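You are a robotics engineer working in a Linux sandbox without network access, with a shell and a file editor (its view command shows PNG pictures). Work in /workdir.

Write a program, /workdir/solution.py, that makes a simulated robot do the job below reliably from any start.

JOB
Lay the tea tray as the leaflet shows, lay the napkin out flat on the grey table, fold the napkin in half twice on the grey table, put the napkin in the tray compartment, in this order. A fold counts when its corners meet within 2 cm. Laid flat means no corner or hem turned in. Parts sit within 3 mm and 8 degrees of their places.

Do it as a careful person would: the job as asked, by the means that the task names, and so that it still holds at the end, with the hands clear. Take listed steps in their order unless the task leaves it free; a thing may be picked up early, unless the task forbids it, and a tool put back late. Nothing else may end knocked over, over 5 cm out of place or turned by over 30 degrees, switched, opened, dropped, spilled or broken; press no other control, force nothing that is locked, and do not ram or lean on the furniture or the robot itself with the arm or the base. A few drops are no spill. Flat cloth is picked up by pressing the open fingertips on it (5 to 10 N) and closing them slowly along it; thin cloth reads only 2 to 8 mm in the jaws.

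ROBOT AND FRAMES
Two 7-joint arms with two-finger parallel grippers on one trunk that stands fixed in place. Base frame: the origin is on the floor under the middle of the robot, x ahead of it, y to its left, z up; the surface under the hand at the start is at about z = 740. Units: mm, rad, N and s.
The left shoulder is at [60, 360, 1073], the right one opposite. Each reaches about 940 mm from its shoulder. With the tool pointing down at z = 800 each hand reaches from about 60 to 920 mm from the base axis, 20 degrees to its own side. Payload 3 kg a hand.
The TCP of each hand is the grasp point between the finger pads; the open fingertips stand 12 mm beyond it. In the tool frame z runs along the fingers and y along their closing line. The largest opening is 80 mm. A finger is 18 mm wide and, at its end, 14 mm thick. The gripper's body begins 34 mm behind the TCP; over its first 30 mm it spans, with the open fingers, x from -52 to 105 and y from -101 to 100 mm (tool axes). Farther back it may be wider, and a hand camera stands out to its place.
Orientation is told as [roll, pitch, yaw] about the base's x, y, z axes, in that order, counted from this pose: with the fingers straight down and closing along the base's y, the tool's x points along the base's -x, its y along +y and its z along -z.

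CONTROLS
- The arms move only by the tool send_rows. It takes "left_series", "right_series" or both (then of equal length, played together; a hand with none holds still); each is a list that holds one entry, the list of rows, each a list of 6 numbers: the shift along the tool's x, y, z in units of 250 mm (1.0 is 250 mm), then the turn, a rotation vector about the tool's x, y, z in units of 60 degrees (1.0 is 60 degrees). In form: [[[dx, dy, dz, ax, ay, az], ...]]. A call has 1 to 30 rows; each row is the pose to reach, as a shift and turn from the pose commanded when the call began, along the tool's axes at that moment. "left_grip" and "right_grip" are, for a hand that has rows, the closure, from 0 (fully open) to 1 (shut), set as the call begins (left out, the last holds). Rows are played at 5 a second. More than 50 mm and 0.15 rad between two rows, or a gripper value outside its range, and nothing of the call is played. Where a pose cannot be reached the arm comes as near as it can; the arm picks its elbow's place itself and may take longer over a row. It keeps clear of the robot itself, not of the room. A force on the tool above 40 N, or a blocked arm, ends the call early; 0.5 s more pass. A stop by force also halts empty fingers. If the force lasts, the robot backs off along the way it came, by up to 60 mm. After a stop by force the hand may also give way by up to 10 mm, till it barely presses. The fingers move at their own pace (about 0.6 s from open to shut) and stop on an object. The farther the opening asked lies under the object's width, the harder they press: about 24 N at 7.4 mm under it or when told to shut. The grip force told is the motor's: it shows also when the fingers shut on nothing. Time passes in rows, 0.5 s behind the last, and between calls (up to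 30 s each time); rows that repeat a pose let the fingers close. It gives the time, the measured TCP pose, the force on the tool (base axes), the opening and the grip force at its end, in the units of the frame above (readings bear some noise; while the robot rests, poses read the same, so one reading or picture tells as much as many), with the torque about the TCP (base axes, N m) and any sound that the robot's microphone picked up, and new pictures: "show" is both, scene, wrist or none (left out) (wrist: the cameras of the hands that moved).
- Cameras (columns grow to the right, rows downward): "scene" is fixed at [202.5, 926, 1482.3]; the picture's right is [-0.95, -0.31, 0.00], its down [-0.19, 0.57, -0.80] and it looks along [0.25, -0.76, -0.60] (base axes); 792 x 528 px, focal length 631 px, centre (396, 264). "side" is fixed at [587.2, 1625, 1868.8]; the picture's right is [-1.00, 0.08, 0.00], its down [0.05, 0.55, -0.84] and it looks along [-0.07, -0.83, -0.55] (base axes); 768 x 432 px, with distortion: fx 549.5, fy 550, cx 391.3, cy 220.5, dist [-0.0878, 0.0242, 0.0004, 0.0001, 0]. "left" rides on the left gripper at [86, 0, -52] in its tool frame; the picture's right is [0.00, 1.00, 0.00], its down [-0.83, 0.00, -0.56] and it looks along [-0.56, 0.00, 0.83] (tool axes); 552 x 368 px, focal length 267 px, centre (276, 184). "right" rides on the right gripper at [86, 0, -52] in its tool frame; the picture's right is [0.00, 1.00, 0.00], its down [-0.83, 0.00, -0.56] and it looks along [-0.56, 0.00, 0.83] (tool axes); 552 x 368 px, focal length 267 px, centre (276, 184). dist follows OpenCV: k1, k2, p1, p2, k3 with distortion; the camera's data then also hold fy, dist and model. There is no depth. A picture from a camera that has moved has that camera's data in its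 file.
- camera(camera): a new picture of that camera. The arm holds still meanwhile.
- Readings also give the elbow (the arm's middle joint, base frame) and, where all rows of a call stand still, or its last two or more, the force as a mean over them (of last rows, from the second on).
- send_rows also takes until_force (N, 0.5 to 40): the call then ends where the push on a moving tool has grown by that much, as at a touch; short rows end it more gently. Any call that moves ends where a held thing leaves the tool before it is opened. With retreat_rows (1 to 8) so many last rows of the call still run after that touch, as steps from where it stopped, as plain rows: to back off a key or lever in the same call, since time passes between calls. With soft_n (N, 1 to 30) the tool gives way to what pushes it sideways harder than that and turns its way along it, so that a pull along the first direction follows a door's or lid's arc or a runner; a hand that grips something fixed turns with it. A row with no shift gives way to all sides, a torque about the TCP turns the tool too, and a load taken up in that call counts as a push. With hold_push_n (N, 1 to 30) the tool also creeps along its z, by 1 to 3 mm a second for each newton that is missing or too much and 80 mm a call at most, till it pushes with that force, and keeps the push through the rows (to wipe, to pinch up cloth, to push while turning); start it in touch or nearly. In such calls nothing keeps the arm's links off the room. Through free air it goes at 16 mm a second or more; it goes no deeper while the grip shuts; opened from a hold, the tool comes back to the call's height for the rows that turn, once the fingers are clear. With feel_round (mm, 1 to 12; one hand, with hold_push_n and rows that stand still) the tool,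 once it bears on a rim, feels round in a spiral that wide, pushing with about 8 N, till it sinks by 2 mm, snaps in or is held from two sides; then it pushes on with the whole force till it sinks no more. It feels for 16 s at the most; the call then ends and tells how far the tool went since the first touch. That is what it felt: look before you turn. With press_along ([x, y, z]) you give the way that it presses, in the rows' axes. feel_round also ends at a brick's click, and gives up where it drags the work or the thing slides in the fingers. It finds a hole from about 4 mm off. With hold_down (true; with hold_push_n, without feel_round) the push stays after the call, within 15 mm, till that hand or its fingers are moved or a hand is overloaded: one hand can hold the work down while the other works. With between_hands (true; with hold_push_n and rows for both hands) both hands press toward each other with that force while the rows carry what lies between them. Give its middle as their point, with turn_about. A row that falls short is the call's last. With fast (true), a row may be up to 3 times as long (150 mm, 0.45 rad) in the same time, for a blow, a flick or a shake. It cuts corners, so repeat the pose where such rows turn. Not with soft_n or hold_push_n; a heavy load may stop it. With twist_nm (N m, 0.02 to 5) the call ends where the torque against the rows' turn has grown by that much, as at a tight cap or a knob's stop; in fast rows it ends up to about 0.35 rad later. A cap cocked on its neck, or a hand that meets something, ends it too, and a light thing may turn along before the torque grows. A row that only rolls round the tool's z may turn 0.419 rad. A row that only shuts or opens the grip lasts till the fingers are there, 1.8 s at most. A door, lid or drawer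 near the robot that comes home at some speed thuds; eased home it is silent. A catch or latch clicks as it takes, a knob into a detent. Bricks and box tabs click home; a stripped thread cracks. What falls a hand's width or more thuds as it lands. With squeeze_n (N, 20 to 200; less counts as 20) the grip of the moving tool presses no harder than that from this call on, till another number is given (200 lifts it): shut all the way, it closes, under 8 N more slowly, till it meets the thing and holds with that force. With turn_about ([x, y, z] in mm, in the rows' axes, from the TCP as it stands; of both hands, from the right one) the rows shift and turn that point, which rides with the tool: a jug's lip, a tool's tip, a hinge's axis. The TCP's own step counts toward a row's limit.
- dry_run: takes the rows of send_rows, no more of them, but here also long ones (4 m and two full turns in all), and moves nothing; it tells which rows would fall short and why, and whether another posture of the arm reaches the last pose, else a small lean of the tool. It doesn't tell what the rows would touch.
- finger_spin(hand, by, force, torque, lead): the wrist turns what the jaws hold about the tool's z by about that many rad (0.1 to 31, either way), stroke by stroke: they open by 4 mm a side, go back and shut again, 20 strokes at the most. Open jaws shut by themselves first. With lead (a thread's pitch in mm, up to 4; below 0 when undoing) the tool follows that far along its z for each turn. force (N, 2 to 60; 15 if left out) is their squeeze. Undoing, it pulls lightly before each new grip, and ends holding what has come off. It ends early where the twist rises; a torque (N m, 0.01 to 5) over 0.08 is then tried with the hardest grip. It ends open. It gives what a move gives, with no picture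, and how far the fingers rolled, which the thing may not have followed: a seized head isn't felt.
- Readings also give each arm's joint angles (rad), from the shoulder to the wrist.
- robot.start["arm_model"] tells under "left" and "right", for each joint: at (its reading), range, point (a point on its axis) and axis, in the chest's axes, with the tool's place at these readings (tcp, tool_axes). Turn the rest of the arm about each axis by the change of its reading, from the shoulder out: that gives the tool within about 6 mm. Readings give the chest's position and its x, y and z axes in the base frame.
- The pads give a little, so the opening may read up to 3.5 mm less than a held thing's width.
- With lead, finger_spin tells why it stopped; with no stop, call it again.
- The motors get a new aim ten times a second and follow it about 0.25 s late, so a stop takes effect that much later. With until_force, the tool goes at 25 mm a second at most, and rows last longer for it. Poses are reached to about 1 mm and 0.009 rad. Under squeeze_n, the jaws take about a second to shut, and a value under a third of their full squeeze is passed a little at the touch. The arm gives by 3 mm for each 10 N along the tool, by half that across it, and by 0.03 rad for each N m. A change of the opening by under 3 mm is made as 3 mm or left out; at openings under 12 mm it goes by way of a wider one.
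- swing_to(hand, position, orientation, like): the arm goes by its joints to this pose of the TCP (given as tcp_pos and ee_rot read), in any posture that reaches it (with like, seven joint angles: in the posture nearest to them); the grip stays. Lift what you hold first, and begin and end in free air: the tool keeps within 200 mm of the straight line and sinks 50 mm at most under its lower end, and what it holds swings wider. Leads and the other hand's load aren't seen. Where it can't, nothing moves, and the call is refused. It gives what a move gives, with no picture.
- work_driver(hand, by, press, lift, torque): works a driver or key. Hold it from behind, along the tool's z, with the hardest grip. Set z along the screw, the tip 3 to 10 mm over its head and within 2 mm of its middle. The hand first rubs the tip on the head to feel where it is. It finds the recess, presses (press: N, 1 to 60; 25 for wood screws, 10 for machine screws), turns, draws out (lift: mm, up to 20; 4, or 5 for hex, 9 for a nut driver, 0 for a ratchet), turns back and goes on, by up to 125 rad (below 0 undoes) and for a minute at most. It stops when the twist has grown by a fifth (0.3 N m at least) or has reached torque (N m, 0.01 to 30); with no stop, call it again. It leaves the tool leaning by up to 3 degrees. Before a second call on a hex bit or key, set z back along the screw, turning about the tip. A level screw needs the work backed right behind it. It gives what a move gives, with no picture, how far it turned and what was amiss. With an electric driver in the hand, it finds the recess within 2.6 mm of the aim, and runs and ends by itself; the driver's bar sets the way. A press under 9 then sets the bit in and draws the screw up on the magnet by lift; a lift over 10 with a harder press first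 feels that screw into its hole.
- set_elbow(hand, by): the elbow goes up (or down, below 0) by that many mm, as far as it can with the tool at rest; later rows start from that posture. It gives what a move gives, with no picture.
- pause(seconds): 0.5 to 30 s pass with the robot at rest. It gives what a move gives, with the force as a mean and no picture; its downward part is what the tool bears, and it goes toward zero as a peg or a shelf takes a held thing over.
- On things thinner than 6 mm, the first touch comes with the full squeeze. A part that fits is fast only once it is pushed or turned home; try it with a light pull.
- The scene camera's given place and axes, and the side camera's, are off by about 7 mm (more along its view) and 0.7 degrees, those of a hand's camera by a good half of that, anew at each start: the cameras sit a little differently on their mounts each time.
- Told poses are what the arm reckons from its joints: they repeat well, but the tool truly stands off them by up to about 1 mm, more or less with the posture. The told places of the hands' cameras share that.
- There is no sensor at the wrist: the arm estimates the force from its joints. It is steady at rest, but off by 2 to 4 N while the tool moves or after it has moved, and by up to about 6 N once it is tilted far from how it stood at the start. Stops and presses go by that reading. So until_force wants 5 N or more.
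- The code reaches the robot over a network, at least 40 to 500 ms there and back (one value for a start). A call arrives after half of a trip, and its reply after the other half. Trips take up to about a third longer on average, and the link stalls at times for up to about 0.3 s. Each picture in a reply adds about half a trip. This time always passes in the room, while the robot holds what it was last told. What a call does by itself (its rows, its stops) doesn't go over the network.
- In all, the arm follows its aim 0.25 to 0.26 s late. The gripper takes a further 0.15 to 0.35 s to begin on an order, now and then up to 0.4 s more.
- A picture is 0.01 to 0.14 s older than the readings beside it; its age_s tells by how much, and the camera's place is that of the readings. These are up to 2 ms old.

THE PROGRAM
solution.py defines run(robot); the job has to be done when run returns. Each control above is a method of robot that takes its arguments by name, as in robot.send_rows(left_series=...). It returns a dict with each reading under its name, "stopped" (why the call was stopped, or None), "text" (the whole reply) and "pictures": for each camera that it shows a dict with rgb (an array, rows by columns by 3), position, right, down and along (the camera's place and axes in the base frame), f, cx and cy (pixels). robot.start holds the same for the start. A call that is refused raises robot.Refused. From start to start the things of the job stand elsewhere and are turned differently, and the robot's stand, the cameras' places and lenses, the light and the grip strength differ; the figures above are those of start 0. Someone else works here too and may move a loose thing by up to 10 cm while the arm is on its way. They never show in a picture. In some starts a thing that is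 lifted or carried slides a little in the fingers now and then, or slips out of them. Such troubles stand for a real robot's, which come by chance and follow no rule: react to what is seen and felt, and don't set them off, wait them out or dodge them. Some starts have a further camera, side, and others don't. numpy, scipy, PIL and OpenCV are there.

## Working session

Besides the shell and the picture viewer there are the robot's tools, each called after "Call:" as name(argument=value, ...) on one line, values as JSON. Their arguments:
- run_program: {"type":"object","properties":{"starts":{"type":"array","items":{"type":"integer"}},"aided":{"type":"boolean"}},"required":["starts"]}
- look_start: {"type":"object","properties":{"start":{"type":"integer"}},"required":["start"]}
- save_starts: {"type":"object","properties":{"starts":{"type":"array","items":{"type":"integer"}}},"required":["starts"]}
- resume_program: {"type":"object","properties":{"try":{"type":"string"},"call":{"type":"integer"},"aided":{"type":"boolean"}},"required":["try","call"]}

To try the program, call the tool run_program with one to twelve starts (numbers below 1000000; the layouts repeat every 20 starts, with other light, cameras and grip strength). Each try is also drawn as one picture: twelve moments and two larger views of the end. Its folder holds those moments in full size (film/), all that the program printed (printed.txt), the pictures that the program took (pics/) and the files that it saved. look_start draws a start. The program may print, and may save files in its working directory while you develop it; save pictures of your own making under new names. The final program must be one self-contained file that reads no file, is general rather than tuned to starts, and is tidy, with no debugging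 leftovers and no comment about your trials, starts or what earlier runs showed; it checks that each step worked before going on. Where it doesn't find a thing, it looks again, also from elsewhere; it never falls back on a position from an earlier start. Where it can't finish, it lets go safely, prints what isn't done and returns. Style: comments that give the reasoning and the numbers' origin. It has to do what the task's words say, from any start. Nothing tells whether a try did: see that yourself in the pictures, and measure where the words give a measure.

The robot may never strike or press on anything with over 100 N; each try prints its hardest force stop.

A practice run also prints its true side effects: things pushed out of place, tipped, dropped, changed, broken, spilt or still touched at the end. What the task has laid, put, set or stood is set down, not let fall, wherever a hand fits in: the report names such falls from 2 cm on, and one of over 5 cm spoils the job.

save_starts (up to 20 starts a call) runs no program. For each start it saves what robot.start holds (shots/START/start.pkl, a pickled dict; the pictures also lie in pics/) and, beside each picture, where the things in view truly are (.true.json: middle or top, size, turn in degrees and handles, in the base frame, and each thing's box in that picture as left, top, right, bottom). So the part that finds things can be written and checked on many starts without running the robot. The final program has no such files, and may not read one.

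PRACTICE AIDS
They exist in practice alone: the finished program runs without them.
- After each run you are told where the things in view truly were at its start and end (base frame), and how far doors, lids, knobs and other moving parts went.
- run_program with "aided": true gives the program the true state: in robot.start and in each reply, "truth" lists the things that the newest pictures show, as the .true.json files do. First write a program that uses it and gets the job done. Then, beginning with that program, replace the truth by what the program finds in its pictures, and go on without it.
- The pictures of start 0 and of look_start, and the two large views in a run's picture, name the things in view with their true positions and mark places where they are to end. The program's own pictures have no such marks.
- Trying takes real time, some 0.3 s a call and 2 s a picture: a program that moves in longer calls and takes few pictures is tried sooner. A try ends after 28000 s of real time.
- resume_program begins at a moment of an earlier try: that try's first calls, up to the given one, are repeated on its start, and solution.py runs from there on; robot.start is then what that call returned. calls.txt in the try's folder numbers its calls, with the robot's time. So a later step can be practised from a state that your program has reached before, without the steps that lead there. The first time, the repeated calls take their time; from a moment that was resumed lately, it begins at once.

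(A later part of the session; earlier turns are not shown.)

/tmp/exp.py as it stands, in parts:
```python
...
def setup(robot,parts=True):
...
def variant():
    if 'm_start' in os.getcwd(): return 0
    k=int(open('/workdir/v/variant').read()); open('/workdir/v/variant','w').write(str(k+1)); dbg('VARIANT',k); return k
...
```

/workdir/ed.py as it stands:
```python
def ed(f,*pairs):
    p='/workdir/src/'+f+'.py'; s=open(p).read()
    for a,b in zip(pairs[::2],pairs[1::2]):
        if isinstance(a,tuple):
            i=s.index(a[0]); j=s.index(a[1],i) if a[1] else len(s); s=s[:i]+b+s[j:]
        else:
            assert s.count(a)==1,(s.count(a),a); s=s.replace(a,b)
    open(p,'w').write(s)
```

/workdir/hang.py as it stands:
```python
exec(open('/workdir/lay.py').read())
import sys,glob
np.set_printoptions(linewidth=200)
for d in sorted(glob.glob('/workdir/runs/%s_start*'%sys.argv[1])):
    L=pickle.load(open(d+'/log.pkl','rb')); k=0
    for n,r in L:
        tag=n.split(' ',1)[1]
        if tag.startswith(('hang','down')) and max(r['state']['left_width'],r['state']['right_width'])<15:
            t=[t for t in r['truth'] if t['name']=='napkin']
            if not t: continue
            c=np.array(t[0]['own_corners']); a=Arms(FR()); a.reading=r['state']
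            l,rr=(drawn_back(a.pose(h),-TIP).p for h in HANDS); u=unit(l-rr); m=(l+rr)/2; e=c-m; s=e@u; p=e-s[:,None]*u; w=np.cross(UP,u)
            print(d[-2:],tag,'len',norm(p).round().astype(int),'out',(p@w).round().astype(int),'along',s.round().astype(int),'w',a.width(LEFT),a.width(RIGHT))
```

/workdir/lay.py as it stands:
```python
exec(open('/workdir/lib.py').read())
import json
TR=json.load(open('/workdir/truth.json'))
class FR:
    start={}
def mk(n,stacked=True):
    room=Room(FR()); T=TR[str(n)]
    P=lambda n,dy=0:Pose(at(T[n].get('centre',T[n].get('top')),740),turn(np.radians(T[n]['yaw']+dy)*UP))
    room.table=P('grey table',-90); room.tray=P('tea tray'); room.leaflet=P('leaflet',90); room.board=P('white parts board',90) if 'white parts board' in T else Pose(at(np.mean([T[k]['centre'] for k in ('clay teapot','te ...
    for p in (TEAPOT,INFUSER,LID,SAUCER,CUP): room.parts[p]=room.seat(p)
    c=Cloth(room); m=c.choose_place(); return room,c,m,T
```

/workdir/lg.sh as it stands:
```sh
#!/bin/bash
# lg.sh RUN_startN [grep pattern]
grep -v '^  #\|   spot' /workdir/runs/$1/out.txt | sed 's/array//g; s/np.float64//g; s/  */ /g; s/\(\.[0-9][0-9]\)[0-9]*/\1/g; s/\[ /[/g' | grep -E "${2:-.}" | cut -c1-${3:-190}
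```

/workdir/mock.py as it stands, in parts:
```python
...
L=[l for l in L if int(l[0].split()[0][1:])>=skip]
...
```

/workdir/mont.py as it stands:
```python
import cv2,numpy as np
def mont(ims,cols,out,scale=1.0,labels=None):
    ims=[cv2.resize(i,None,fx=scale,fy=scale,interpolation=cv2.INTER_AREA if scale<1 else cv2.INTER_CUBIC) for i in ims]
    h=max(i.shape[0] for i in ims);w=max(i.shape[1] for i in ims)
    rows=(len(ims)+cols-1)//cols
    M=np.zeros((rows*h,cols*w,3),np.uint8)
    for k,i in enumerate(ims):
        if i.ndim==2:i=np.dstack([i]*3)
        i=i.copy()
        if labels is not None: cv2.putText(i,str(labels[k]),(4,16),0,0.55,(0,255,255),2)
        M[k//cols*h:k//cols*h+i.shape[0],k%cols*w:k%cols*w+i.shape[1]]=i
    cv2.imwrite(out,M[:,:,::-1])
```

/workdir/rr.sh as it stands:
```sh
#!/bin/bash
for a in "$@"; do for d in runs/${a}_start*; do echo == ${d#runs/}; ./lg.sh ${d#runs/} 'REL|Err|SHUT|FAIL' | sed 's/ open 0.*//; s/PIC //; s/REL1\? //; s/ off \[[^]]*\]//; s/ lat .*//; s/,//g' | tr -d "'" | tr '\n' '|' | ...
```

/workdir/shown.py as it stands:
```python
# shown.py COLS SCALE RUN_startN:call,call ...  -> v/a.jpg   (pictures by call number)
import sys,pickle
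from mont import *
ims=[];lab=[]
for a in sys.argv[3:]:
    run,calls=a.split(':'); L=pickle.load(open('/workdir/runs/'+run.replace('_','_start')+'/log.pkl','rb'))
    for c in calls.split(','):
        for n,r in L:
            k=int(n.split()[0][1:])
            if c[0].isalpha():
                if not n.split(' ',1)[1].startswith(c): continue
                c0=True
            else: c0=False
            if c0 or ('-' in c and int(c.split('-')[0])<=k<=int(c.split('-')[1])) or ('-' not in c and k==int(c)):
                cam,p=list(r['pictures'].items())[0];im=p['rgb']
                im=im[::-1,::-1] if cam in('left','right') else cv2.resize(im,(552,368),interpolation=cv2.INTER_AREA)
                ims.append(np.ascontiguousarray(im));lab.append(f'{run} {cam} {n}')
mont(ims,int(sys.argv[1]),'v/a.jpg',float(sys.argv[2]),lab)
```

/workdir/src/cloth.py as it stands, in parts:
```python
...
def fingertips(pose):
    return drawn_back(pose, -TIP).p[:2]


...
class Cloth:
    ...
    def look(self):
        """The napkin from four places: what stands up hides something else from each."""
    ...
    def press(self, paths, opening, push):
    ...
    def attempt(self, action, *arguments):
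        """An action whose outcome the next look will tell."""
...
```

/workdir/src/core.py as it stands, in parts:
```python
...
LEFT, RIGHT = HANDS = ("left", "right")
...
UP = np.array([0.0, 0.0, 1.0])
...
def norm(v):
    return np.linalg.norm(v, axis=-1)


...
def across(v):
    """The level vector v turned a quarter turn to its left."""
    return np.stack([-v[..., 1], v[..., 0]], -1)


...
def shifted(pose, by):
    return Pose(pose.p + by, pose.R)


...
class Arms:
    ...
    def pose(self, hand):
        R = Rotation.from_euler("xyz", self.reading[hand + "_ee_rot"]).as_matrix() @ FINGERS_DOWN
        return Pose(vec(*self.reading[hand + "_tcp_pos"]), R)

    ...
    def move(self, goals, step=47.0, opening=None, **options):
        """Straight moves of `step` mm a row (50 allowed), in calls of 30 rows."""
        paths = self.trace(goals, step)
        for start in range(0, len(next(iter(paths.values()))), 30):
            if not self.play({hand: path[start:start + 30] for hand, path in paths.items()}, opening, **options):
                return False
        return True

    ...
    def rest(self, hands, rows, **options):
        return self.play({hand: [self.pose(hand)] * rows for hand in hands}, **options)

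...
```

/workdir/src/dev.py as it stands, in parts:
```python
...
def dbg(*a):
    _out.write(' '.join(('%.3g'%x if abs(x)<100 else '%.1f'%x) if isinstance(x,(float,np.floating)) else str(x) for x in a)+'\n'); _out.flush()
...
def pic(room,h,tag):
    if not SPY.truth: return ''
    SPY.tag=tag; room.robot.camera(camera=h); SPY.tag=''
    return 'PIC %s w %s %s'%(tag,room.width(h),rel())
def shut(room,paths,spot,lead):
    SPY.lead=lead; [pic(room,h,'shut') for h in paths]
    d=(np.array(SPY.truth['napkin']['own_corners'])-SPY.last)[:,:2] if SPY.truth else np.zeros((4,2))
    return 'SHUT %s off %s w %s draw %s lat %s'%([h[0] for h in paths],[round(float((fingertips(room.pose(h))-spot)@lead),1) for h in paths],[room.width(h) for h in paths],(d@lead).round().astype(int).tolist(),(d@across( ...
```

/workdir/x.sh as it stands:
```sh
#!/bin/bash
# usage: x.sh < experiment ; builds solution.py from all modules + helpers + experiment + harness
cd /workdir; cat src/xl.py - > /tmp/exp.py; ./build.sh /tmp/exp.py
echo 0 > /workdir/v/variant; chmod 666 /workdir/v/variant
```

```bash
cd /workdir; ./rr.sh 063 064; python3 hang.py 063 | grep hang; python3 hang.py 064 | grep hang; python3 shown.py 4 0.6 063_24:open,iron 064_13:open,iron
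```

```text
== 063_start24
SHUT [r l] w [2.0 2.0] draw [-16 -23 16 16]|hang w 2.0 [8 3] [8 -3]|down w 2.0 [8 -1] [8 -3]|open w 30.3 [8 -1] [8 -3]|iron w 30.3 [5 0] [7 -2]|[4 0] [6 -3]
SHUT [l r] w [4.1 3.4] draw [39 -34 -35 43]|hang w 4.1 back [2 -6 -10 14] side [-2 11 5 -15] max 36 top 931|down w 4.1 back [10 -1 -7 -2] side [-5 13 5 -13] max 26 top 780|open w 30.3 back [10 -1 -7 -2] side [-5 13 5 -13] max 26 top 779|iron w 30.3 back [5 4 0 -10] side [-1 11 2 -11] max 26 top 761|back [6 4 -1 -9] side [-2 11 2 -11] max 25 top 766|
== 064_start13
SHUT [r l] w [2.0 2.0] draw [-21 -20 13 16]|hang w 2.0 [10 -3] [1 -4]|down w 1.8 [7 -2] [12 1]|open w 29.9 [7 -3] [12 2]|iron w 29.9 [2 -2] [6 2]|[2 -2] [5 1]
SHUT [r l] w [3.1 2.5] draw [-30 38 38 -37]|hang w 3.1 back [-5 8 17 -20] side [-5 -3 4 4] max 40 top 934|down w 2.5 back [16 -5 -5 -6] side [-7 0 4 3] max 26 top 784|open w 29.5 back [17 -5 -5 -6] side [-7 0 4 3] max 26 top 783|iron w 29.7 back [18 -6 -8 -4] side [-7 0 4 3] max 30 top 757|back [17 -6 -7 -4] side [-7 1 3 3] max 29 top 757|
24 hang len [152 147 150 152] out [ 9 -1 -8  1] along [-155  163  166 -158] w 2.0 2.0
24 hang len [137 136 136 121] out [ -2 -11 -15   9] along [-72 -59 -65 -85] w 4.1 3.1
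13 hang len [152 147 148 150] out [ 5 -4 -5 -5] along [-164  159  163 -161] w 1.8 2.0
13 hang len [152 124 122 134] out [ -2 -16 -24  12] along [-67 -68 -76 -76] w 2.5 3.1
```

View /workdir/v/a.jpg

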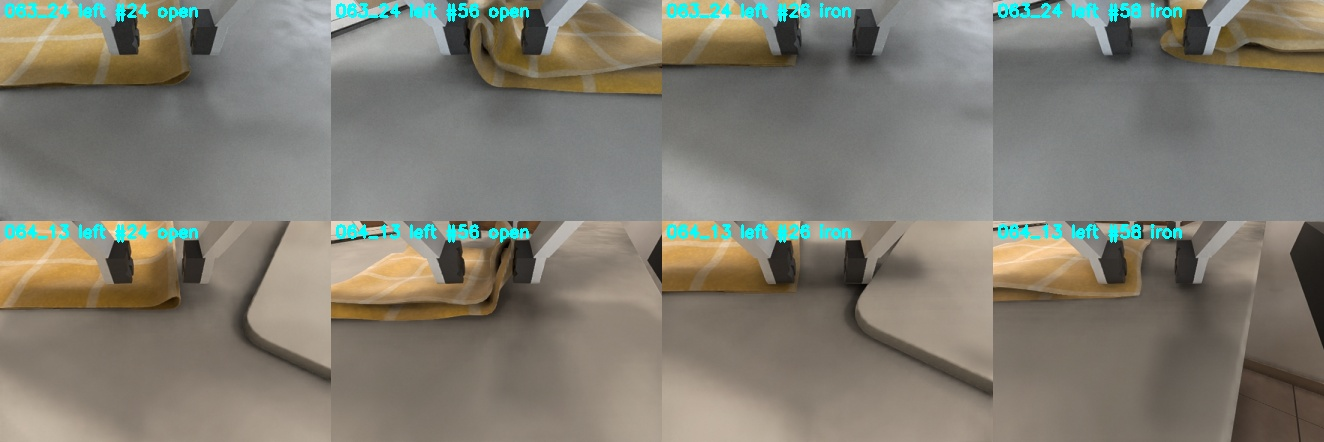

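```bash
cd /workdir; grep -m2 '^SEE' runs/063_start24/out.txt runs/064_start13/out.txt | cut -c1-60; wc -l runs/063_start24/calls.txt; cat > /tmp/p.py <<'E'
from ed import ed
ed('cloth',"([longest, longest + 2], 0, 80, [0])","([longest, longest + 2], 0, DOUBLE_OPENING, [0])","PINCH_OPENING = 44.0","PINCH_OPENING, DOUBLE_OPENING = 44.0, 70.0")
ed('dev',"    return 'SHUT %s off %s w %s draw","    dbg('SHUT0',((SPY.last[:,:2]-fingertips(min((room.pose(h) for h in paths),key=lambda p:norm(p.p-SPY.last.mean(0)))))@lead).round().astype(int).tolist()) if SPY.truth else 0\n    return 'SHUT %s off %s w %s draw")
E
python3 /tmp/p.py; cat > /tmp/e7.py <<'E'
def run(robot):
    global DOUBLE_OPENING
    room,c=setup(robot,True); DOUBLE_OPENING=[66,72][variant()%2]
    sheet=c.look()
    c.attempt(c.fold,sheet,2); dbg(pic(room,LEFT,'end'),pic(room,RIGHT,'end')[:0])
E
./x.sh < /tmp/e7.py; sed -i 's/s\/|SHUT\/\\nSHUT\/g/s\/|SHUT0\/\\nSHUT0\/g; s\/|open w[^|]*\/\/g; s\/ top [0-9]*\/\/g/' rr.sh; cat rr.sh
```

```text
runs/063_start24/out.txt:SEE 0 call 7 spread 1.04 [([695, 26
runs/063_start24/out.txt:SEE 1 call 37 spread 0.533 [([616, 
runs/064_start13/out.txt:SEE 0 call 7 spread 1.04 [([631, 11
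runs/064_start13/out.txt:SEE 1 call 37 spread 0.53 [([561, 1
170 runs/063_start24/calls.txt
2002 solution.py
#!/bin/bash
for a in "$@"; do for d in runs/${a}_start*; do echo == ${d#runs/}; ./lg.sh ${d#runs/} 'REL|Err|SHUT|FAIL' | sed 's/ open 0.*//; s/PIC //; s/REL1\? //; s/ off \[[^]]*\]//; s/ lat .*//; s/,//g' | tr -d "'" | tr '\n' '|' | sed 's/|SHUT0/\nSHUT0/g; s/|open w[^|]*//g; s/ top [0-9]*//g'; echo; done; done
```

Call:
resume_program(try="063_start24", call=138, aided=true)

```text
start 24: the program ran to its end; ended at 328 s after 30 calls; force stops 0; side effects: none; picture: runs/065_start24/film.png
truly, at the start (base frame, mm): tea tray middle [487.0, -267.0, 752.0], turned -155.0 degrees; clay teapot middle [574.0, 445.0, 779.0], turned -70.0 degrees; tea infuser middle [434.0, 510.0, 773.0], turned -89.0 degrees; teapot lid middle [435.0, 426.0, 763.0], turned -89.0 degrees; cup saucer middle [319.0, 388.0, 756.0], turned 29.0 degrees; tea cup middle [351.0, 514.0, 769.0], turned -89.0 degrees; napkin middle [508.0, 66.0, 761.0], its own corners [[414.0, 42.0, 741.0], [453.0, 141.0, 741.0], [524.0, 125.0, 743.0], [541.0, -47.0, 741.0]], 28% lying open; grey table top [585.0, 58.0, 740.0], turned 90.0 degrees; tray compartment top [464.0, -217.0, 748.0], turned -155.0 degrees; leaflet middle [809.0, 93.0, 873.0], turned -90.0 degrees
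truly, at the end (base frame, mm): tea tray middle [487.0, -267.0, 752.0], turned -155.0 degrees; clay teapot middle [574.0, 445.0, 779.0], turned -70.0 degrees; tea infuser middle [434.0, 510.0, 773.0], turned -89.0 degrees; teapot lid middle [435.0, 426.0, 763.0], turned -89.0 degrees; cup saucer middle [319.0, 388.0, 756.0], turned 29.0 degrees; tea cup middle [351.0, 514.0, 769.0], turned -89.0 degrees; napkin middle [554.0, 138.0, 743.0], its own corners [[485.0, 47.0, 743.0], [517.0, 37.0, 741.0], [525.0, 34.0, 741.0], [521.0, 36.0, 743.0]], 28% lying open; grey table top [585.0, 58.0, 740.0], turned 90.0 degrees; tray compartment top [464.0, -217.0, 748.0], turned -155.0 degrees; leaflet middle [830.0, 96.0, 873.0], turned -93.0 degrees; white parts board middle [449.0, 469.0, 744.0], turned -89.0 degrees
```

Call:
resume_program(try="063_start24", call=138, aided=true)

```text
start 24: the program ran to its end; ended at 332 s after 31 calls; force stops 0; side effects: none; picture: runs/066_start24/film.png
truly, at the start (base frame, mm): tea tray middle [487.0, -267.0, 752.0], turned -155.0 degrees; clay teapot middle [574.0, 445.0, 779.0], turned -70.0 degrees; tea infuser middle [434.0, 510.0, 773.0], turned -89.0 degrees; teapot lid middle [435.0, 426.0, 763.0], turned -89.0 degrees; cup saucer middle [319.0, 388.0, 756.0], turned 29.0 degrees; tea cup middle [351.0, 514.0, 769.0], turned -89.0 degrees; napkin middle [508.0, 66.0, 761.0], its own corners [[414.0, 42.0, 741.0], [453.0, 141.0, 741.0], [524.0, 125.0, 743.0], [541.0, -47.0, 741.0]], 28% lying open; grey table top [585.0, 58.0, 740.0], turned 90.0 degrees; tray compartment top [464.0, -217.0, 748.0], turned -155.0 degrees; leaflet middle [809.0, 93.0, 873.0], turned -90.0 degrees
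truly, at the end (base frame, mm): tea tray middle [487.0, -267.0, 752.0], turned -155.0 degrees; clay teapot middle [574.0, 445.0, 779.0], turned -70.0 degrees; tea infuser middle [434.0, 510.0, 773.0], turned -89.0 degrees; teapot lid middle [435.0, 426.0, 763.0], turned -89.0 degrees; cup saucer middle [319.0, 388.0, 756.0], turned 29.0 degrees; tea cup middle [351.0, 514.0, 769.0], turned -89.0 degrees; napkin middle [558.0, 148.0, 743.0], its own corners [[488.0, 55.0, 742.0], [523.0, 50.0, 741.0], [528.0, 46.0, 741.0], [520.0, 43.0, 742.0]], 28% lying open; grey table top [585.0, 58.0, 740.0], turned 90.0 degrees; tray compartment top [464.0, -217.0, 748.0], turned -155.0 degrees; leaflet middle [834.0, 96.0, 873.0], turned -93.0 degrees; white parts board middle [449.0, 469.0, 744.0], turned -89.0 degrees
```

Call:
resume_program(try="064_start13", call=149, aided=true)

```text
start 13: the program ran to its end; ended at 344 s after 31 calls; force stops 0; side effects: none; picture: runs/067_start13/film.png
truly, at the start (base frame, mm): tea tray middle [512.0, -479.0, 752.0], turned 5.0 degrees; clay teapot middle [593.0, 273.0, 776.0], turned 35.0 degrees; tea infuser middle [342.0, 188.0, 773.0], turned 162.0 degrees; teapot lid middle [436.0, 341.0, 761.0], turned -153.0 degrees; cup saucer middle [319.0, 268.0, 756.0], turned -97.0 degrees; tea cup middle [321.0, 371.0, 763.0], turned -172.0 degrees; napkin middle [526.0, -53.0, 757.0], its own corners [[439.0, -66.0, 741.0], [486.0, 32.0, 741.0], [578.0, 22.0, 747.0], [536.0, -169.0, 741.0]], 26% lying open; grey table top [585.0, -92.0, 740.0], turned 90.0 degrees; tray compartment top [516.0, -534.0, 748.0], turned 5.0 degrees; leaflet middle [770.0, -33.0, 873.0], turned -93.0 degrees; white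 parts board middle [435.0, 242.0, 744.0], turned -95.0 degrees
truly, at the end (base frame, mm): tea tray middle [512.0, -479.0, 752.0], turned 5.0 degrees; clay teapot middle [593.0, 277.0, 776.0], turned 32.0 degrees; tea infuser middle [342.0, 190.0, 773.0], turned 164.0 degrees; teapot lid middle [433.0, 346.0, 761.0], turned -154.0 degrees; cup saucer middle [317.0, 269.0, 756.0], turned -96.0 degrees; tea cup middle [321.0, 371.0, 763.0], turned -172.0 degrees; napkin middle [506.0, -20.0, 743.0], its own corners [[451.0, -122.0, 742.0], [478.0, -123.0, 741.0], [488.0, -125.0, 741.0], [476.0, -123.0, 745.0]], 28% lying open; grey table top [585.0, -92.0, 740.0], turned 90.0 degrees; tray compartment top [516.0, -534.0, 748.0], turned 5.0 degrees; leaflet middle [782.0, -31.0, 873.0], turned -94.0 degrees; white parts board middle [434.0, 246.0, 744.0], turned -94.0 degrees
```

Call:
resume_program(try="064_start13", call=149, aided=true)

```text
start 13: the program ran to its end; ended at 351 s after 31 calls; force stops 0; side effects: none; picture: runs/068_start13/film.png
truly, at the start (base frame, mm): tea tray middle [512.0, -479.0, 752.0], turned 5.0 degrees; clay teapot middle [593.0, 273.0, 776.0], turned 35.0 degrees; tea infuser middle [342.0, 188.0, 773.0], turned 162.0 degrees; teapot lid middle [436.0, 341.0, 761.0], turned -153.0 degrees; cup saucer middle [319.0, 268.0, 756.0], turned -97.0 degrees; tea cup middle [321.0, 371.0, 763.0], turned -172.0 degrees; napkin middle [526.0, -53.0, 757.0], its own corners [[439.0, -66.0, 741.0], [486.0, 32.0, 741.0], [578.0, 22.0, 747.0], [536.0, -169.0, 741.0]], 26% lying open; grey table top [585.0, -92.0, 740.0], turned 90.0 degrees; tray compartment top [516.0, -534.0, 748.0], turned 5.0 degrees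; leaflet middle [770.0, -33.0, 873.0], turned -93.0 degrees; white parts board middle [435.0, 242.0, 744.0], turned -95.0 degrees
truly, at the end (base frame, mm): tea tray middle [512.0, -479.0, 752.0], turned 5.0 degrees; clay teapot middle [593.0, 277.0, 776.0], turned 32.0 degrees; tea infuser middle [342.0, 190.0, 773.0], turned 164.0 degrees; teapot lid middle [433.0, 346.0, 761.0], turned -154.0 degrees; cup saucer middle [317.0, 269.0, 756.0], turned -96.0 degrees; tea cup middle [321.0, 371.0, 763.0], turned -172.0 degrees; napkin middle [507.0, -19.0, 743.0], its own corners [[453.0, -123.0, 742.0], [478.0, -122.0, 741.0], [489.0, -123.0, 741.0], [478.0, -122.0, 744.0]], 28% lying open; grey table top [585.0, -92.0, 740.0], turned 90.0 degrees; tray compartment top [516.0, -534.0, 748.0], turned 5.0 degrees; leaflet middle [785.0, -31.0, 873.0], turned -94.0 degrees; white parts board middle [434.0, 246.0, 744.0], turned -94.0 degrees
```

```bash
cd /workdir; ./rr.sh 065 066 067 068; for r in 065 066 067 068; do python3 hang.py $r | grep hang; done; python3 crop.py 4 250 065_24:end@0 066_24:end@0 067_13:end@0 068_13:end@0
```

```text
== 065_start24
SHUT0 [-165 158 161 -165]|SHUT [l r] w [4.8 2.7] draw [34 -28 -30 35]|hang w 2.7 back [11 0 -12 2] side [14 0 -6 -8] max 37|down w 2.7 back [25 -9 -15 -1] side [19 -3 -9 -6] max 49|iron w 29.6 back [21 -4 -10 -7] side [19 -4 -10 -6] max 42|end w 29.6 back [21 -4 -10 -7] side [19 -4 -10 -6] max 42|
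== 066_start24
SHUT0 [-165 158 161 -165]|SHUT [l r] w [2.4 3.7] draw [32 -28 -31 35]|hang w 2.4 back [6 -6 -12 13] side [15 -2 -8 -6] max 36|down w 2.4 back [25 -12 -15 2] side [18 -4 -10 -5] max 49|iron w 30.6 back [21 -8 -11 -2] side [17 -2 -8 -7] max 41|end w 30.6 back [21 -8 -11 -2] side [17 -2 -8 -7] max 41|
== 067_start13
SHUT0 [-167 160 158 -165]|SHUT [l r] w [2.5 2.9] draw [27 -27 -30 34]|hang w 2.5 back [14 -14 -25 25] side [6 4 -6 -4] max 49|down w 2.5 back [20 -8 -17 6] side [11 -2 -8 0] max 42|iron w 29.5 back [19 -4 -12 -3] side [12 -2 -9 -1] max 37|end w 29.5 back [19 -4 -12 -3] side [12 -2 -9 -1] max 37|
== 068_start13
SHUT0 [-167 160 158 -165]|SHUT [l r] w [5.2 4.7] draw [29 -28 -30 36]|hang w 2.5 back [9 -13 -21 24] side [5 3 -4 -4] max 45|down w 2.5 back [20 -7 -17 5] side [8 -1 -7 0] max 39|iron w 30.6 back [19 -3 -12 -4] side [10 -1 -7 -2] max 36|end w 30.4 back [19 -3 -13 -3] side [10 -1 -7 -1] max 36|
24 hang len [157 136 135 132] out [16  5 -7  8] along [-56 -71 -76 -78] w 2.7 2.7
24 hang len [156 135 135 135] out [  5  -7 -13  13] along [-56 -73 -79 -76] w 2.4 3.4
13 hang len [151 132 133 133] out [ 13 -14 -25  24] along [-67 -68 -77 -76] w 2.5 2.9
13 hang len [151 132 133 133] out [  8 -15 -22  23] along [-68 -70 -77 -77] w 2.5 2.7
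```

```bash
cd /workdir; cat > /tmp/e7.py <<'E'
def run(robot):
    global DOUBLE_OPENING
    room,c=setup(robot,True); DOUBLE_OPENING,G,H=[(80,26,5),(80,36,8),(80,26,5),(80,36,8)][variant()]
    def pinch(paths,opening,push):
        c.press(paths,opening,push)
        room.rest(paths,2,opening=G,hold_push_n=push); dbg(shut(room,paths,oc,L[0]))
        room.move({h:[shifted(p[0],z*UP) for z in (-2,-1,0,1,H,H)] for h,p in paths.items()}); dbg(shut(room,paths,oc,L[0]))
        room.rest(paths,4,opening=0)
    c.pinch=pinch
    sheet=c.look(); oc=SPY.last[:,:2].mean(0); ml=sheet.mirror_line; L=[0]
    def mirror(side,spare):
        l=ml(side,spare); L[0]=n=across(l[1]-l[0]); return l+n*((oc-l[0])@n)
    sheet.mirror_line=mirror
    c.attempt(c.fold,sheet,2); dbg(pic(room,LEFT,'end'),pic(room,RIGHT,'end')[:0])
E
./x.sh < /tmp/e7.py; python3 mock.py 065_24
```

```text
2011 solution.py
calls 18 time 3 ok
```

Call:
resume_program(try="064_start13", call=149, aided=true)

```text
start 13: the program ran to its end; ended at 353 s after 37 calls; force stops 0; side effects: none; picture: runs/069_start13/film.png
truly, at the start (base frame, mm): tea tray middle [512.0, -479.0, 752.0], turned 5.0 degrees; clay teapot middle [593.0, 273.0, 776.0], turned 35.0 degrees; tea infuser middle [342.0, 188.0, 773.0], turned 162.0 degrees; teapot lid middle [436.0, 341.0, 761.0], turned -153.0 degrees; cup saucer middle [319.0, 268.0, 756.0], turned -97.0 degrees; tea cup middle [321.0, 371.0, 763.0], turned -172.0 degrees; napkin middle [526.0, -53.0, 757.0], its own corners [[439.0, -66.0, 741.0], [486.0, 32.0, 741.0], [578.0, 22.0, 747.0], [536.0, -169.0, 741.0]], 26% lying open; grey table top [585.0, -92.0, 740.0], turned 90.0 degrees; tray compartment top [516.0, -534.0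, 748.0], turned 5.0 degrees; leaflet middle [770.0, -33.0, 873.0], turned -93.0 degrees; white parts board middle [435.0, 242.0, 744.0], turned -95.0 degrees
truly, at the end (base frame, mm): tea tray middle [512.0, -479.0, 752.0], turned 5.0 degrees; clay teapot middle [593.0, 277.0, 776.0], turned 32.0 degrees; tea infuser middle [342.0, 190.0, 773.0], turned 164.0 degrees; teapot lid middle [433.0, 346.0, 761.0], turned -154.0 degrees; cup saucer middle [317.0, 269.0, 756.0], turned -96.0 degrees; tea cup middle [321.0, 371.0, 763.0], turned -172.0 degrees; napkin middle [398.0, -73.0, 744.0], its own corners [[504.0, -95.0, 741.0], [506.0, -97.0, 743.0], [504.0, -106.0, 749.0], [495.0, -102.0, 741.0]], 27% lying open; grey table top [585.0, -92.0, 740.0], turned 90.0 degrees; tray compartment top [516.0, -534.0, 748.0], turned 5.0 degrees; white parts board middle [434.0, 246.0, 744.0], turned -94.0 degrees; leaflet middle [770.0, -33.0, 873.0], turned -93.0 degrees
```

Call:
resume_program(try="064_start13", call=149, aided=true)

```text
start 13: the program ran to its end; ended at 353 s after 37 calls; force stops 0; side effects: none; picture: runs/070_start13/film.png
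truly, at the start (base frame, mm): tea tray middle [512.0, -479.0, 752.0], turned 5.0 degrees; clay teapot middle [593.0, 273.0, 776.0], turned 35.0 degrees; tea infuser middle [342.0, 188.0, 773.0], turned 162.0 degrees; teapot lid middle [436.0, 341.0, 761.0], turned -153.0 degrees; cup saucer middle [319.0, 268.0, 756.0], turned -97.0 degrees; tea cup middle [321.0, 371.0, 763.0], turned -172.0 degrees; napkin middle [526.0, -53.0, 757.0], its own corners [[439.0, -66.0, 741.0], [486.0, 32.0, 741.0], [578.0, 22.0, 747.0], [536.0, -169.0, 741.0]], 26% lying open; grey table top [585.0, -92.0, 740.0], turned 90.0 degrees; tray compartment top [516.0, -534.0, 748.0], turned 5.0 degrees; leaflet middle [770.0, -33.0, 873.0], turned -93.0 degrees; white parts board middle [435.0, 242.0, 744.0], turned -95.0 degrees
truly, at the end (base frame, mm): tea tray middle [512.0, -479.0, 752.0], turned 5.0 degrees; clay teapot middle [593.0, 277.0, 776.0], turned 32.0 degrees; tea infuser middle [342.0, 190.0, 773.0], turned 164.0 degrees; teapot lid middle [433.0, 346.0, 761.0], turned -154.0 degrees; cup saucer middle [317.0, 269.0, 756.0], turned -96.0 degrees; tea cup middle [321.0, 371.0, 763.0], turned -172.0 degrees; napkin middle [515.0, -24.0, 744.0], its own corners [[493.0, -135.0, 747.0], [473.0, -122.0, 741.0], [493.0, -127.0, 741.0], [508.0, -131.0, 743.0]], 28% lying open; grey table top [585.0, -92.0, 740.0], turned 90.0 degrees; tray compartment top [516.0, -534.0, 748.0], turned 5.0 degrees; leaflet middle [791.0, -30.0, 873.0], turned -94.0 degrees; white parts board middle [434.0, 246.0, 744.0], turned -94.0 degrees
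```

```bash
cd /workdir; ./rr.sh 069 070; for r in 069 070; do python3 hang.py $r | grep hang; done; python3 shown.py 5 0.5 069_13:shut,hang,open,end 070_13:shut,hang,open,end
```

```text
== 069_start13
SHUT0 [165 -162 -161 163]|SHUT [r l] w [24.8 24.3] draw [-29 25 26 -30]
SHUT0 [163 -164 -163 161]|SHUT [r l] w [24.7 26.1] draw [-29 27 29 -28]
SHUT0 [162 -165 -163 160]|SHUT [r l] w [6.8 2.9] draw [-36 32 39 -36]|hang w 2.9 back [-13 11 16 -14] side [-5 -2 11 -5] max 35|down w 2.9 back [0 7 6 -12] side [-6 2 10 -6] max 24|iron w 29.9 back [4 4 -1 -7] side [-4 -1 7 -2] max 14|end w 29.9 back [4 5 -1 -7] side [-4 -1 6 -2] max 14|
== 070_start13
SHUT0 [-165 162 161 -163]|SHUT [l r] w [35.5 35.3] draw [23 -21 -21 24]
SHUT0 [-162 165 163 -160]|SHUT [l r] w [35.5 35.1] draw [21 -22 -23 23]
SHUT0 [-163 165 163 -160]|SHUT [l r] w [2.3 2.9] draw [35 -29 -30 42]|hang w 2.3 back [15 -16 -27 28] side [-8 16 4 -12] max 62|down w 2.3 back [7 7 -11 -3] side [-7 15 1 -9] max 26|iron w 30.4 back [2 14 -3 -13] side [-6 15 1 -9] max 36|end w 30.4 back [2 13 -2 -13] side [-6 15 1 -10] max 36|
13 hang len [130 135 130 126] out [ 19  -4 -10  21] along [-66 -69 -82 -66] w 2.9 2.9
13 hang len [126 138 134 111] out [ 19 -13 -24  31] along [-92 -69 -81 -97] w 2.3 2.9
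```

View /workdir/v/a.jpg

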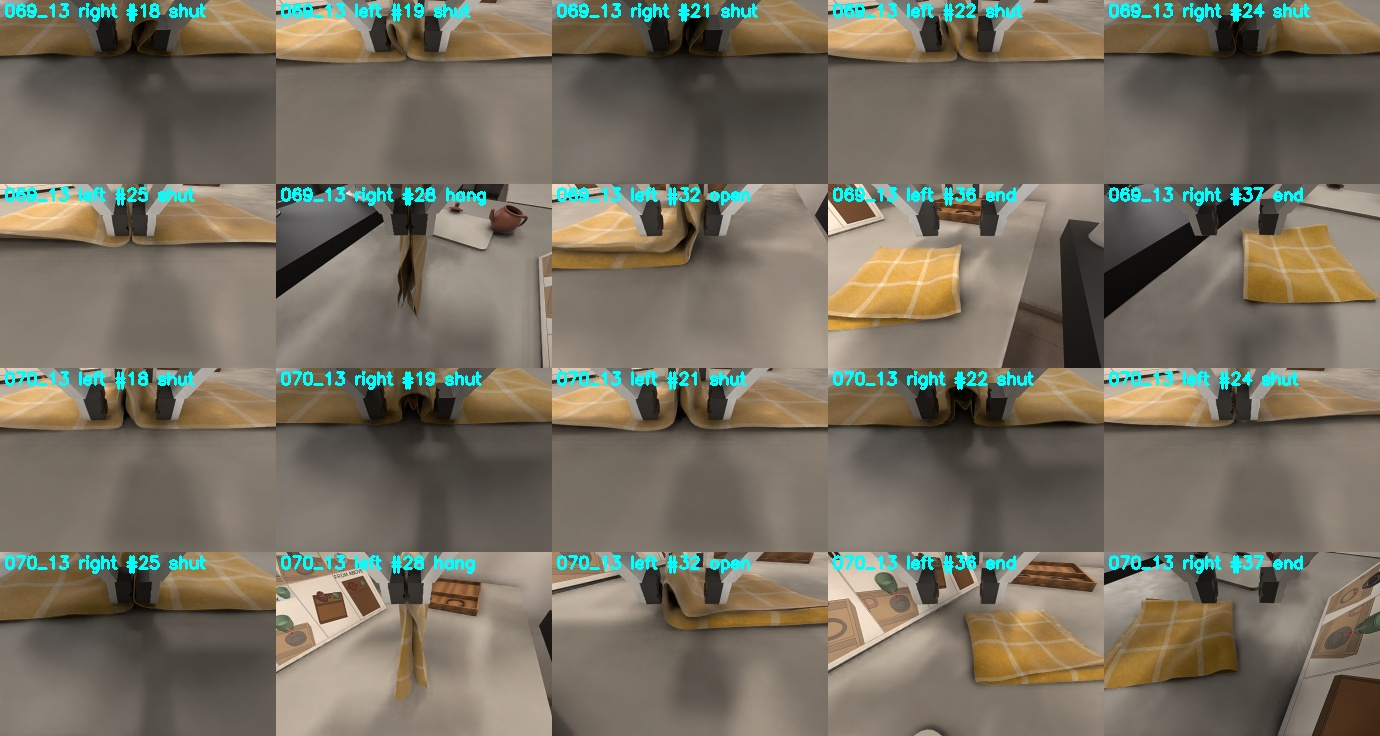

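```bash
cd /workdir; sed -i 's/\[(80,26,5).*\]\[variant()\]/[(70,46,8),(66,38,7),(70,46,8),(66,38,7)][variant()]/; s/H,H)\] for h,p in paths.items()}); dbg(shut(room,paths,oc,L\[0\]))/H,H)] for h,p in paths.items()})/' /tmp/e7.py; ./x.sh < /tmp/e7.py; python3 mock.py 065_24
```

```text
2011 solution.py
calls 18 time 4 ok
```

Call:
resume_program(try="064_start13", call=149, aided=true)

```text
start 13: the program ran to its end; ended at 350 s after 35 calls; force stops 0; side effects: none; picture: runs/071_start13/film.png
truly, at the start (base frame, mm): tea tray middle [512.0, -479.0, 752.0], turned 5.0 degrees; clay teapot middle [593.0, 273.0, 776.0], turned 35.0 degrees; tea infuser middle [342.0, 188.0, 773.0], turned 162.0 degrees; teapot lid middle [436.0, 341.0, 761.0], turned -153.0 degrees; cup saucer middle [319.0, 268.0, 756.0], turned -97.0 degrees; tea cup middle [321.0, 371.0, 763.0], turned -172.0 degrees; napkin middle [526.0, -53.0, 757.0], its own corners [[439.0, -66.0, 741.0], [486.0, 32.0, 741.0], [578.0, 22.0, 747.0], [536.0, -169.0, 741.0]], 26% lying open; grey table top [585.0, -92.0, 740.0], turned 90.0 degrees; tray compartment top [516.0, -534.0, 748.0], turned 5.0 degrees; leaflet middle [770.0, -33.0, 873.0], turned -93.0 degrees; white parts board middle [435.0, 242.0, 744.0], turned -95.0 degrees
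truly, at the end (base frame, mm): tea tray middle [512.0, -479.0, 752.0], turned 5.0 degrees; clay teapot middle [593.0, 277.0, 776.0], turned 32.0 degrees; tea infuser middle [342.0, 190.0, 773.0], turned 164.0 degrees; teapot lid middle [433.0, 346.0, 761.0], turned -154.0 degrees; cup saucer middle [317.0, 269.0, 756.0], turned -96.0 degrees; tea cup middle [321.0, 371.0, 763.0], turned -172.0 degrees; napkin middle [425.0, -68.0, 743.0], its own corners [[541.0, -77.0, 741.0], [524.0, -109.0, 743.0], [520.0, -118.0, 750.0], [517.0, -112.0, 741.0]], 28% lying open; grey table top [585.0, -92.0, 740.0], turned 90.0 degrees; tray compartment top [516.0, -534.0, 748.0], turned 5.0 degrees; white parts board middle [434.0, 246.0, 744.0], turned -94.0 degrees; leaflet middle [770.0, -33.0, 873.0], turned -93.0 degrees
```

Call:
resume_program(try="064_start13", call=149, aided=true)

```text
start 13: the program ran to its end; ended at 318 s after 15 calls; force stops 0; side effects: none; picture: runs/072_start13/film.png
truly, at the start (base frame, mm): tea tray middle [512.0, -479.0, 752.0], turned 5.0 degrees; clay teapot middle [593.0, 273.0, 776.0], turned 35.0 degrees; tea infuser middle [342.0, 188.0, 773.0], turned 162.0 degrees; teapot lid middle [436.0, 341.0, 761.0], turned -153.0 degrees; cup saucer middle [319.0, 268.0, 756.0], turned -97.0 degrees; tea cup middle [321.0, 371.0, 763.0], turned -172.0 degrees; napkin middle [526.0, -53.0, 757.0], its own corners [[439.0, -66.0, 741.0], [486.0, 32.0, 741.0], [578.0, 22.0, 747.0], [536.0, -169.0, 741.0]], 26% lying open; grey table top [585.0, -92.0, 740.0], turned 90.0 degrees; tray compartment top [516.0, -534.0, 748.0], turned 5.0 degrees; leaflet middle [770.0, -33.0, 873.0], turned -93.0 degrees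; white parts board middle [435.0, 242.0, 744.0], turned -95.0 degrees
truly, at the end (base frame, mm): tea tray middle [512.0, -479.0, 752.0], turned 5.0 degrees; clay teapot middle [593.0, 277.0, 776.0], turned 32.0 degrees; tea infuser middle [342.0, 190.0, 773.0], turned 164.0 degrees; teapot lid middle [433.0, 346.0, 761.0], turned -154.0 degrees; cup saucer middle [317.0, 269.0, 756.0], turned -96.0 degrees; tea cup middle [321.0, 371.0, 763.0], turned -172.0 degrees; napkin middle [456.0, -39.0, 742.0], its own corners [[346.0, -183.0, 742.0], [633.0, -26.0, 742.0], [634.0, -31.0, 750.0], [349.0, -184.0, 742.0]], 51% lying open; grey table top [585.0, -92.0, 740.0], turned 90.0 degrees; tray compartment top [516.0, -534.0, 748.0], turned 5.0 degrees; white parts board middle [434.0, 246.0, 744.0], turned -94.0 degrees; leaflet middle [770.0, -33.0, 873.0], turned -93.0 degrees
                      ^^^^^
TypeError: bad operand type for unary -: 'function'
```

Call:
resume_program(try="063_start24", call=138, aided=true)

```text
start 24: the program ran to its end; ended at 331 s after 34 calls; force stops 0; side effects: none; picture: runs/073_start24/film.png
truly, at the start (base frame, mm): tea tray middle [487.0, -267.0, 752.0], turned -155.0 degrees; clay teapot middle [574.0, 445.0, 779.0], turned -70.0 degrees; tea infuser middle [434.0, 510.0, 773.0], turned -89.0 degrees; teapot lid middle [435.0, 426.0, 763.0], turned -89.0 degrees; cup saucer middle [319.0, 388.0, 756.0], turned 29.0 degrees; tea cup middle [351.0, 514.0, 769.0], turned -89.0 degrees; napkin middle [508.0, 66.0, 761.0], its own corners [[414.0, 42.0, 741.0], [453.0, 141.0, 741.0], [524.0, 125.0, 743.0], [541.0, -47.0, 741.0]], 28% lying open; grey table top [585.0, 58.0, 740.0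], turned 90.0 degrees; tray compartment top [464.0, -217.0, 748.0], turned -155.0 degrees; leaflet middle [809.0, 93.0, 873.0], turned -90.0 degrees
truly, at the end (base frame, mm): tea tray middle [487.0, -267.0, 752.0], turned -155.0 degrees; clay teapot middle [574.0, 445.0, 779.0], turned -70.0 degrees; tea infuser middle [434.0, 510.0, 773.0], turned -89.0 degrees; teapot lid middle [435.0, 426.0, 763.0], turned -89.0 degrees; cup saucer middle [319.0, 388.0, 756.0], turned 29.0 degrees; tea cup middle [351.0, 514.0, 769.0], turned -89.0 degrees; napkin middle [555.0, 135.0, 743.0], its own corners [[488.0, 44.0, 743.0], [523.0, 32.0, 741.0], [537.0, 26.0, 741.0], [526.0, 32.0, 743.0]], 29% lying open; grey table top [585.0, 58.0, 740.0], turned 90.0 degrees; tray compartment top [464.0, -217.0, 748.0], turned -155.0 degrees; leaflet middle [832.0, 96.0, 873.0], turned -93.0 degrees; white parts board middle [449.0, 469.0, 744.0], turned -89.0 degrees
```

```bash
cd /workdir; ./rr.sh 071 072 073; for r in 071 072 073; do python3 hang.py $r | grep hang; done
```

```text
== 071_start13
SHUT0 [165 -162 -161 163]|SHUT [r l] w [45.7 45.2] draw [-13 10 11 -14]
SHUT0 [162 -165 -164 160]|SHUT [r l] w [2.5 2.2] draw [-13 32 34 -26]|hang w 2.5 back [-8 10 18 -20] side [-16 0 11 5] max 52|down w 2.2 back [24 -3 -7 -14] side [-18 4 11 3] max 44|iron w 30.1 back [26 -3 -12 -11] side [-17 4 10 4] max 48|end w 30.1 back [26 -4 -11 -11] side [-17 4 10 3] max 47|
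== 072_start13
FAILED the hands do not get down to the napkin| if D.max()>250: return %s %s%tuple((vec(-leadacross(lead))@(c[a]-c[b])[:2]).round().astype(int).tolist() for ab in(((10)(23)) if D[01]<D[03] else ((30)(21))))| if D.max()>250: return %s %s%tuple((vec(-leadacross(lead))@(c[a]-c[b])[:2]).round().astype(int).tolist() for ab in(((10)(23)) if D[01]<D[03] else ((30)(21))))|TypeError: bad operand type for unary -: function|
== 073_start24
SHUT0 [-164 160 163 -164]|SHUT [l r] w [45.2 44.5] draw [13 -11 -11 14]
SHUT0 [-160 163 166 -160]|SHUT [l r] w [2.0 2.7] draw [12 -32 -33 26]|hang w 2.0 back [11 -13 -19 21] side [18 -3 -9 -6] max 54|down w 2.0 back [29 -9 -22 2] side [17 0 -11 -6] max 58|iron w 30.3 back [23 -3 -14 -6] side [22 -3 -14 -5] max 52|end w 30.3 back [23 -3 -13 -6] side [23 -3 -15 -5] max 52|
13 hang len [167 138 133 133] out [  4 -14 -22  17] along [-64 -80 -91 -84] w 2.2 2.5
24 hang len [165 134 131 134] out [  7 -17 -23  17] along [-65 -85 -91 -89] w 2.0 2.7
```

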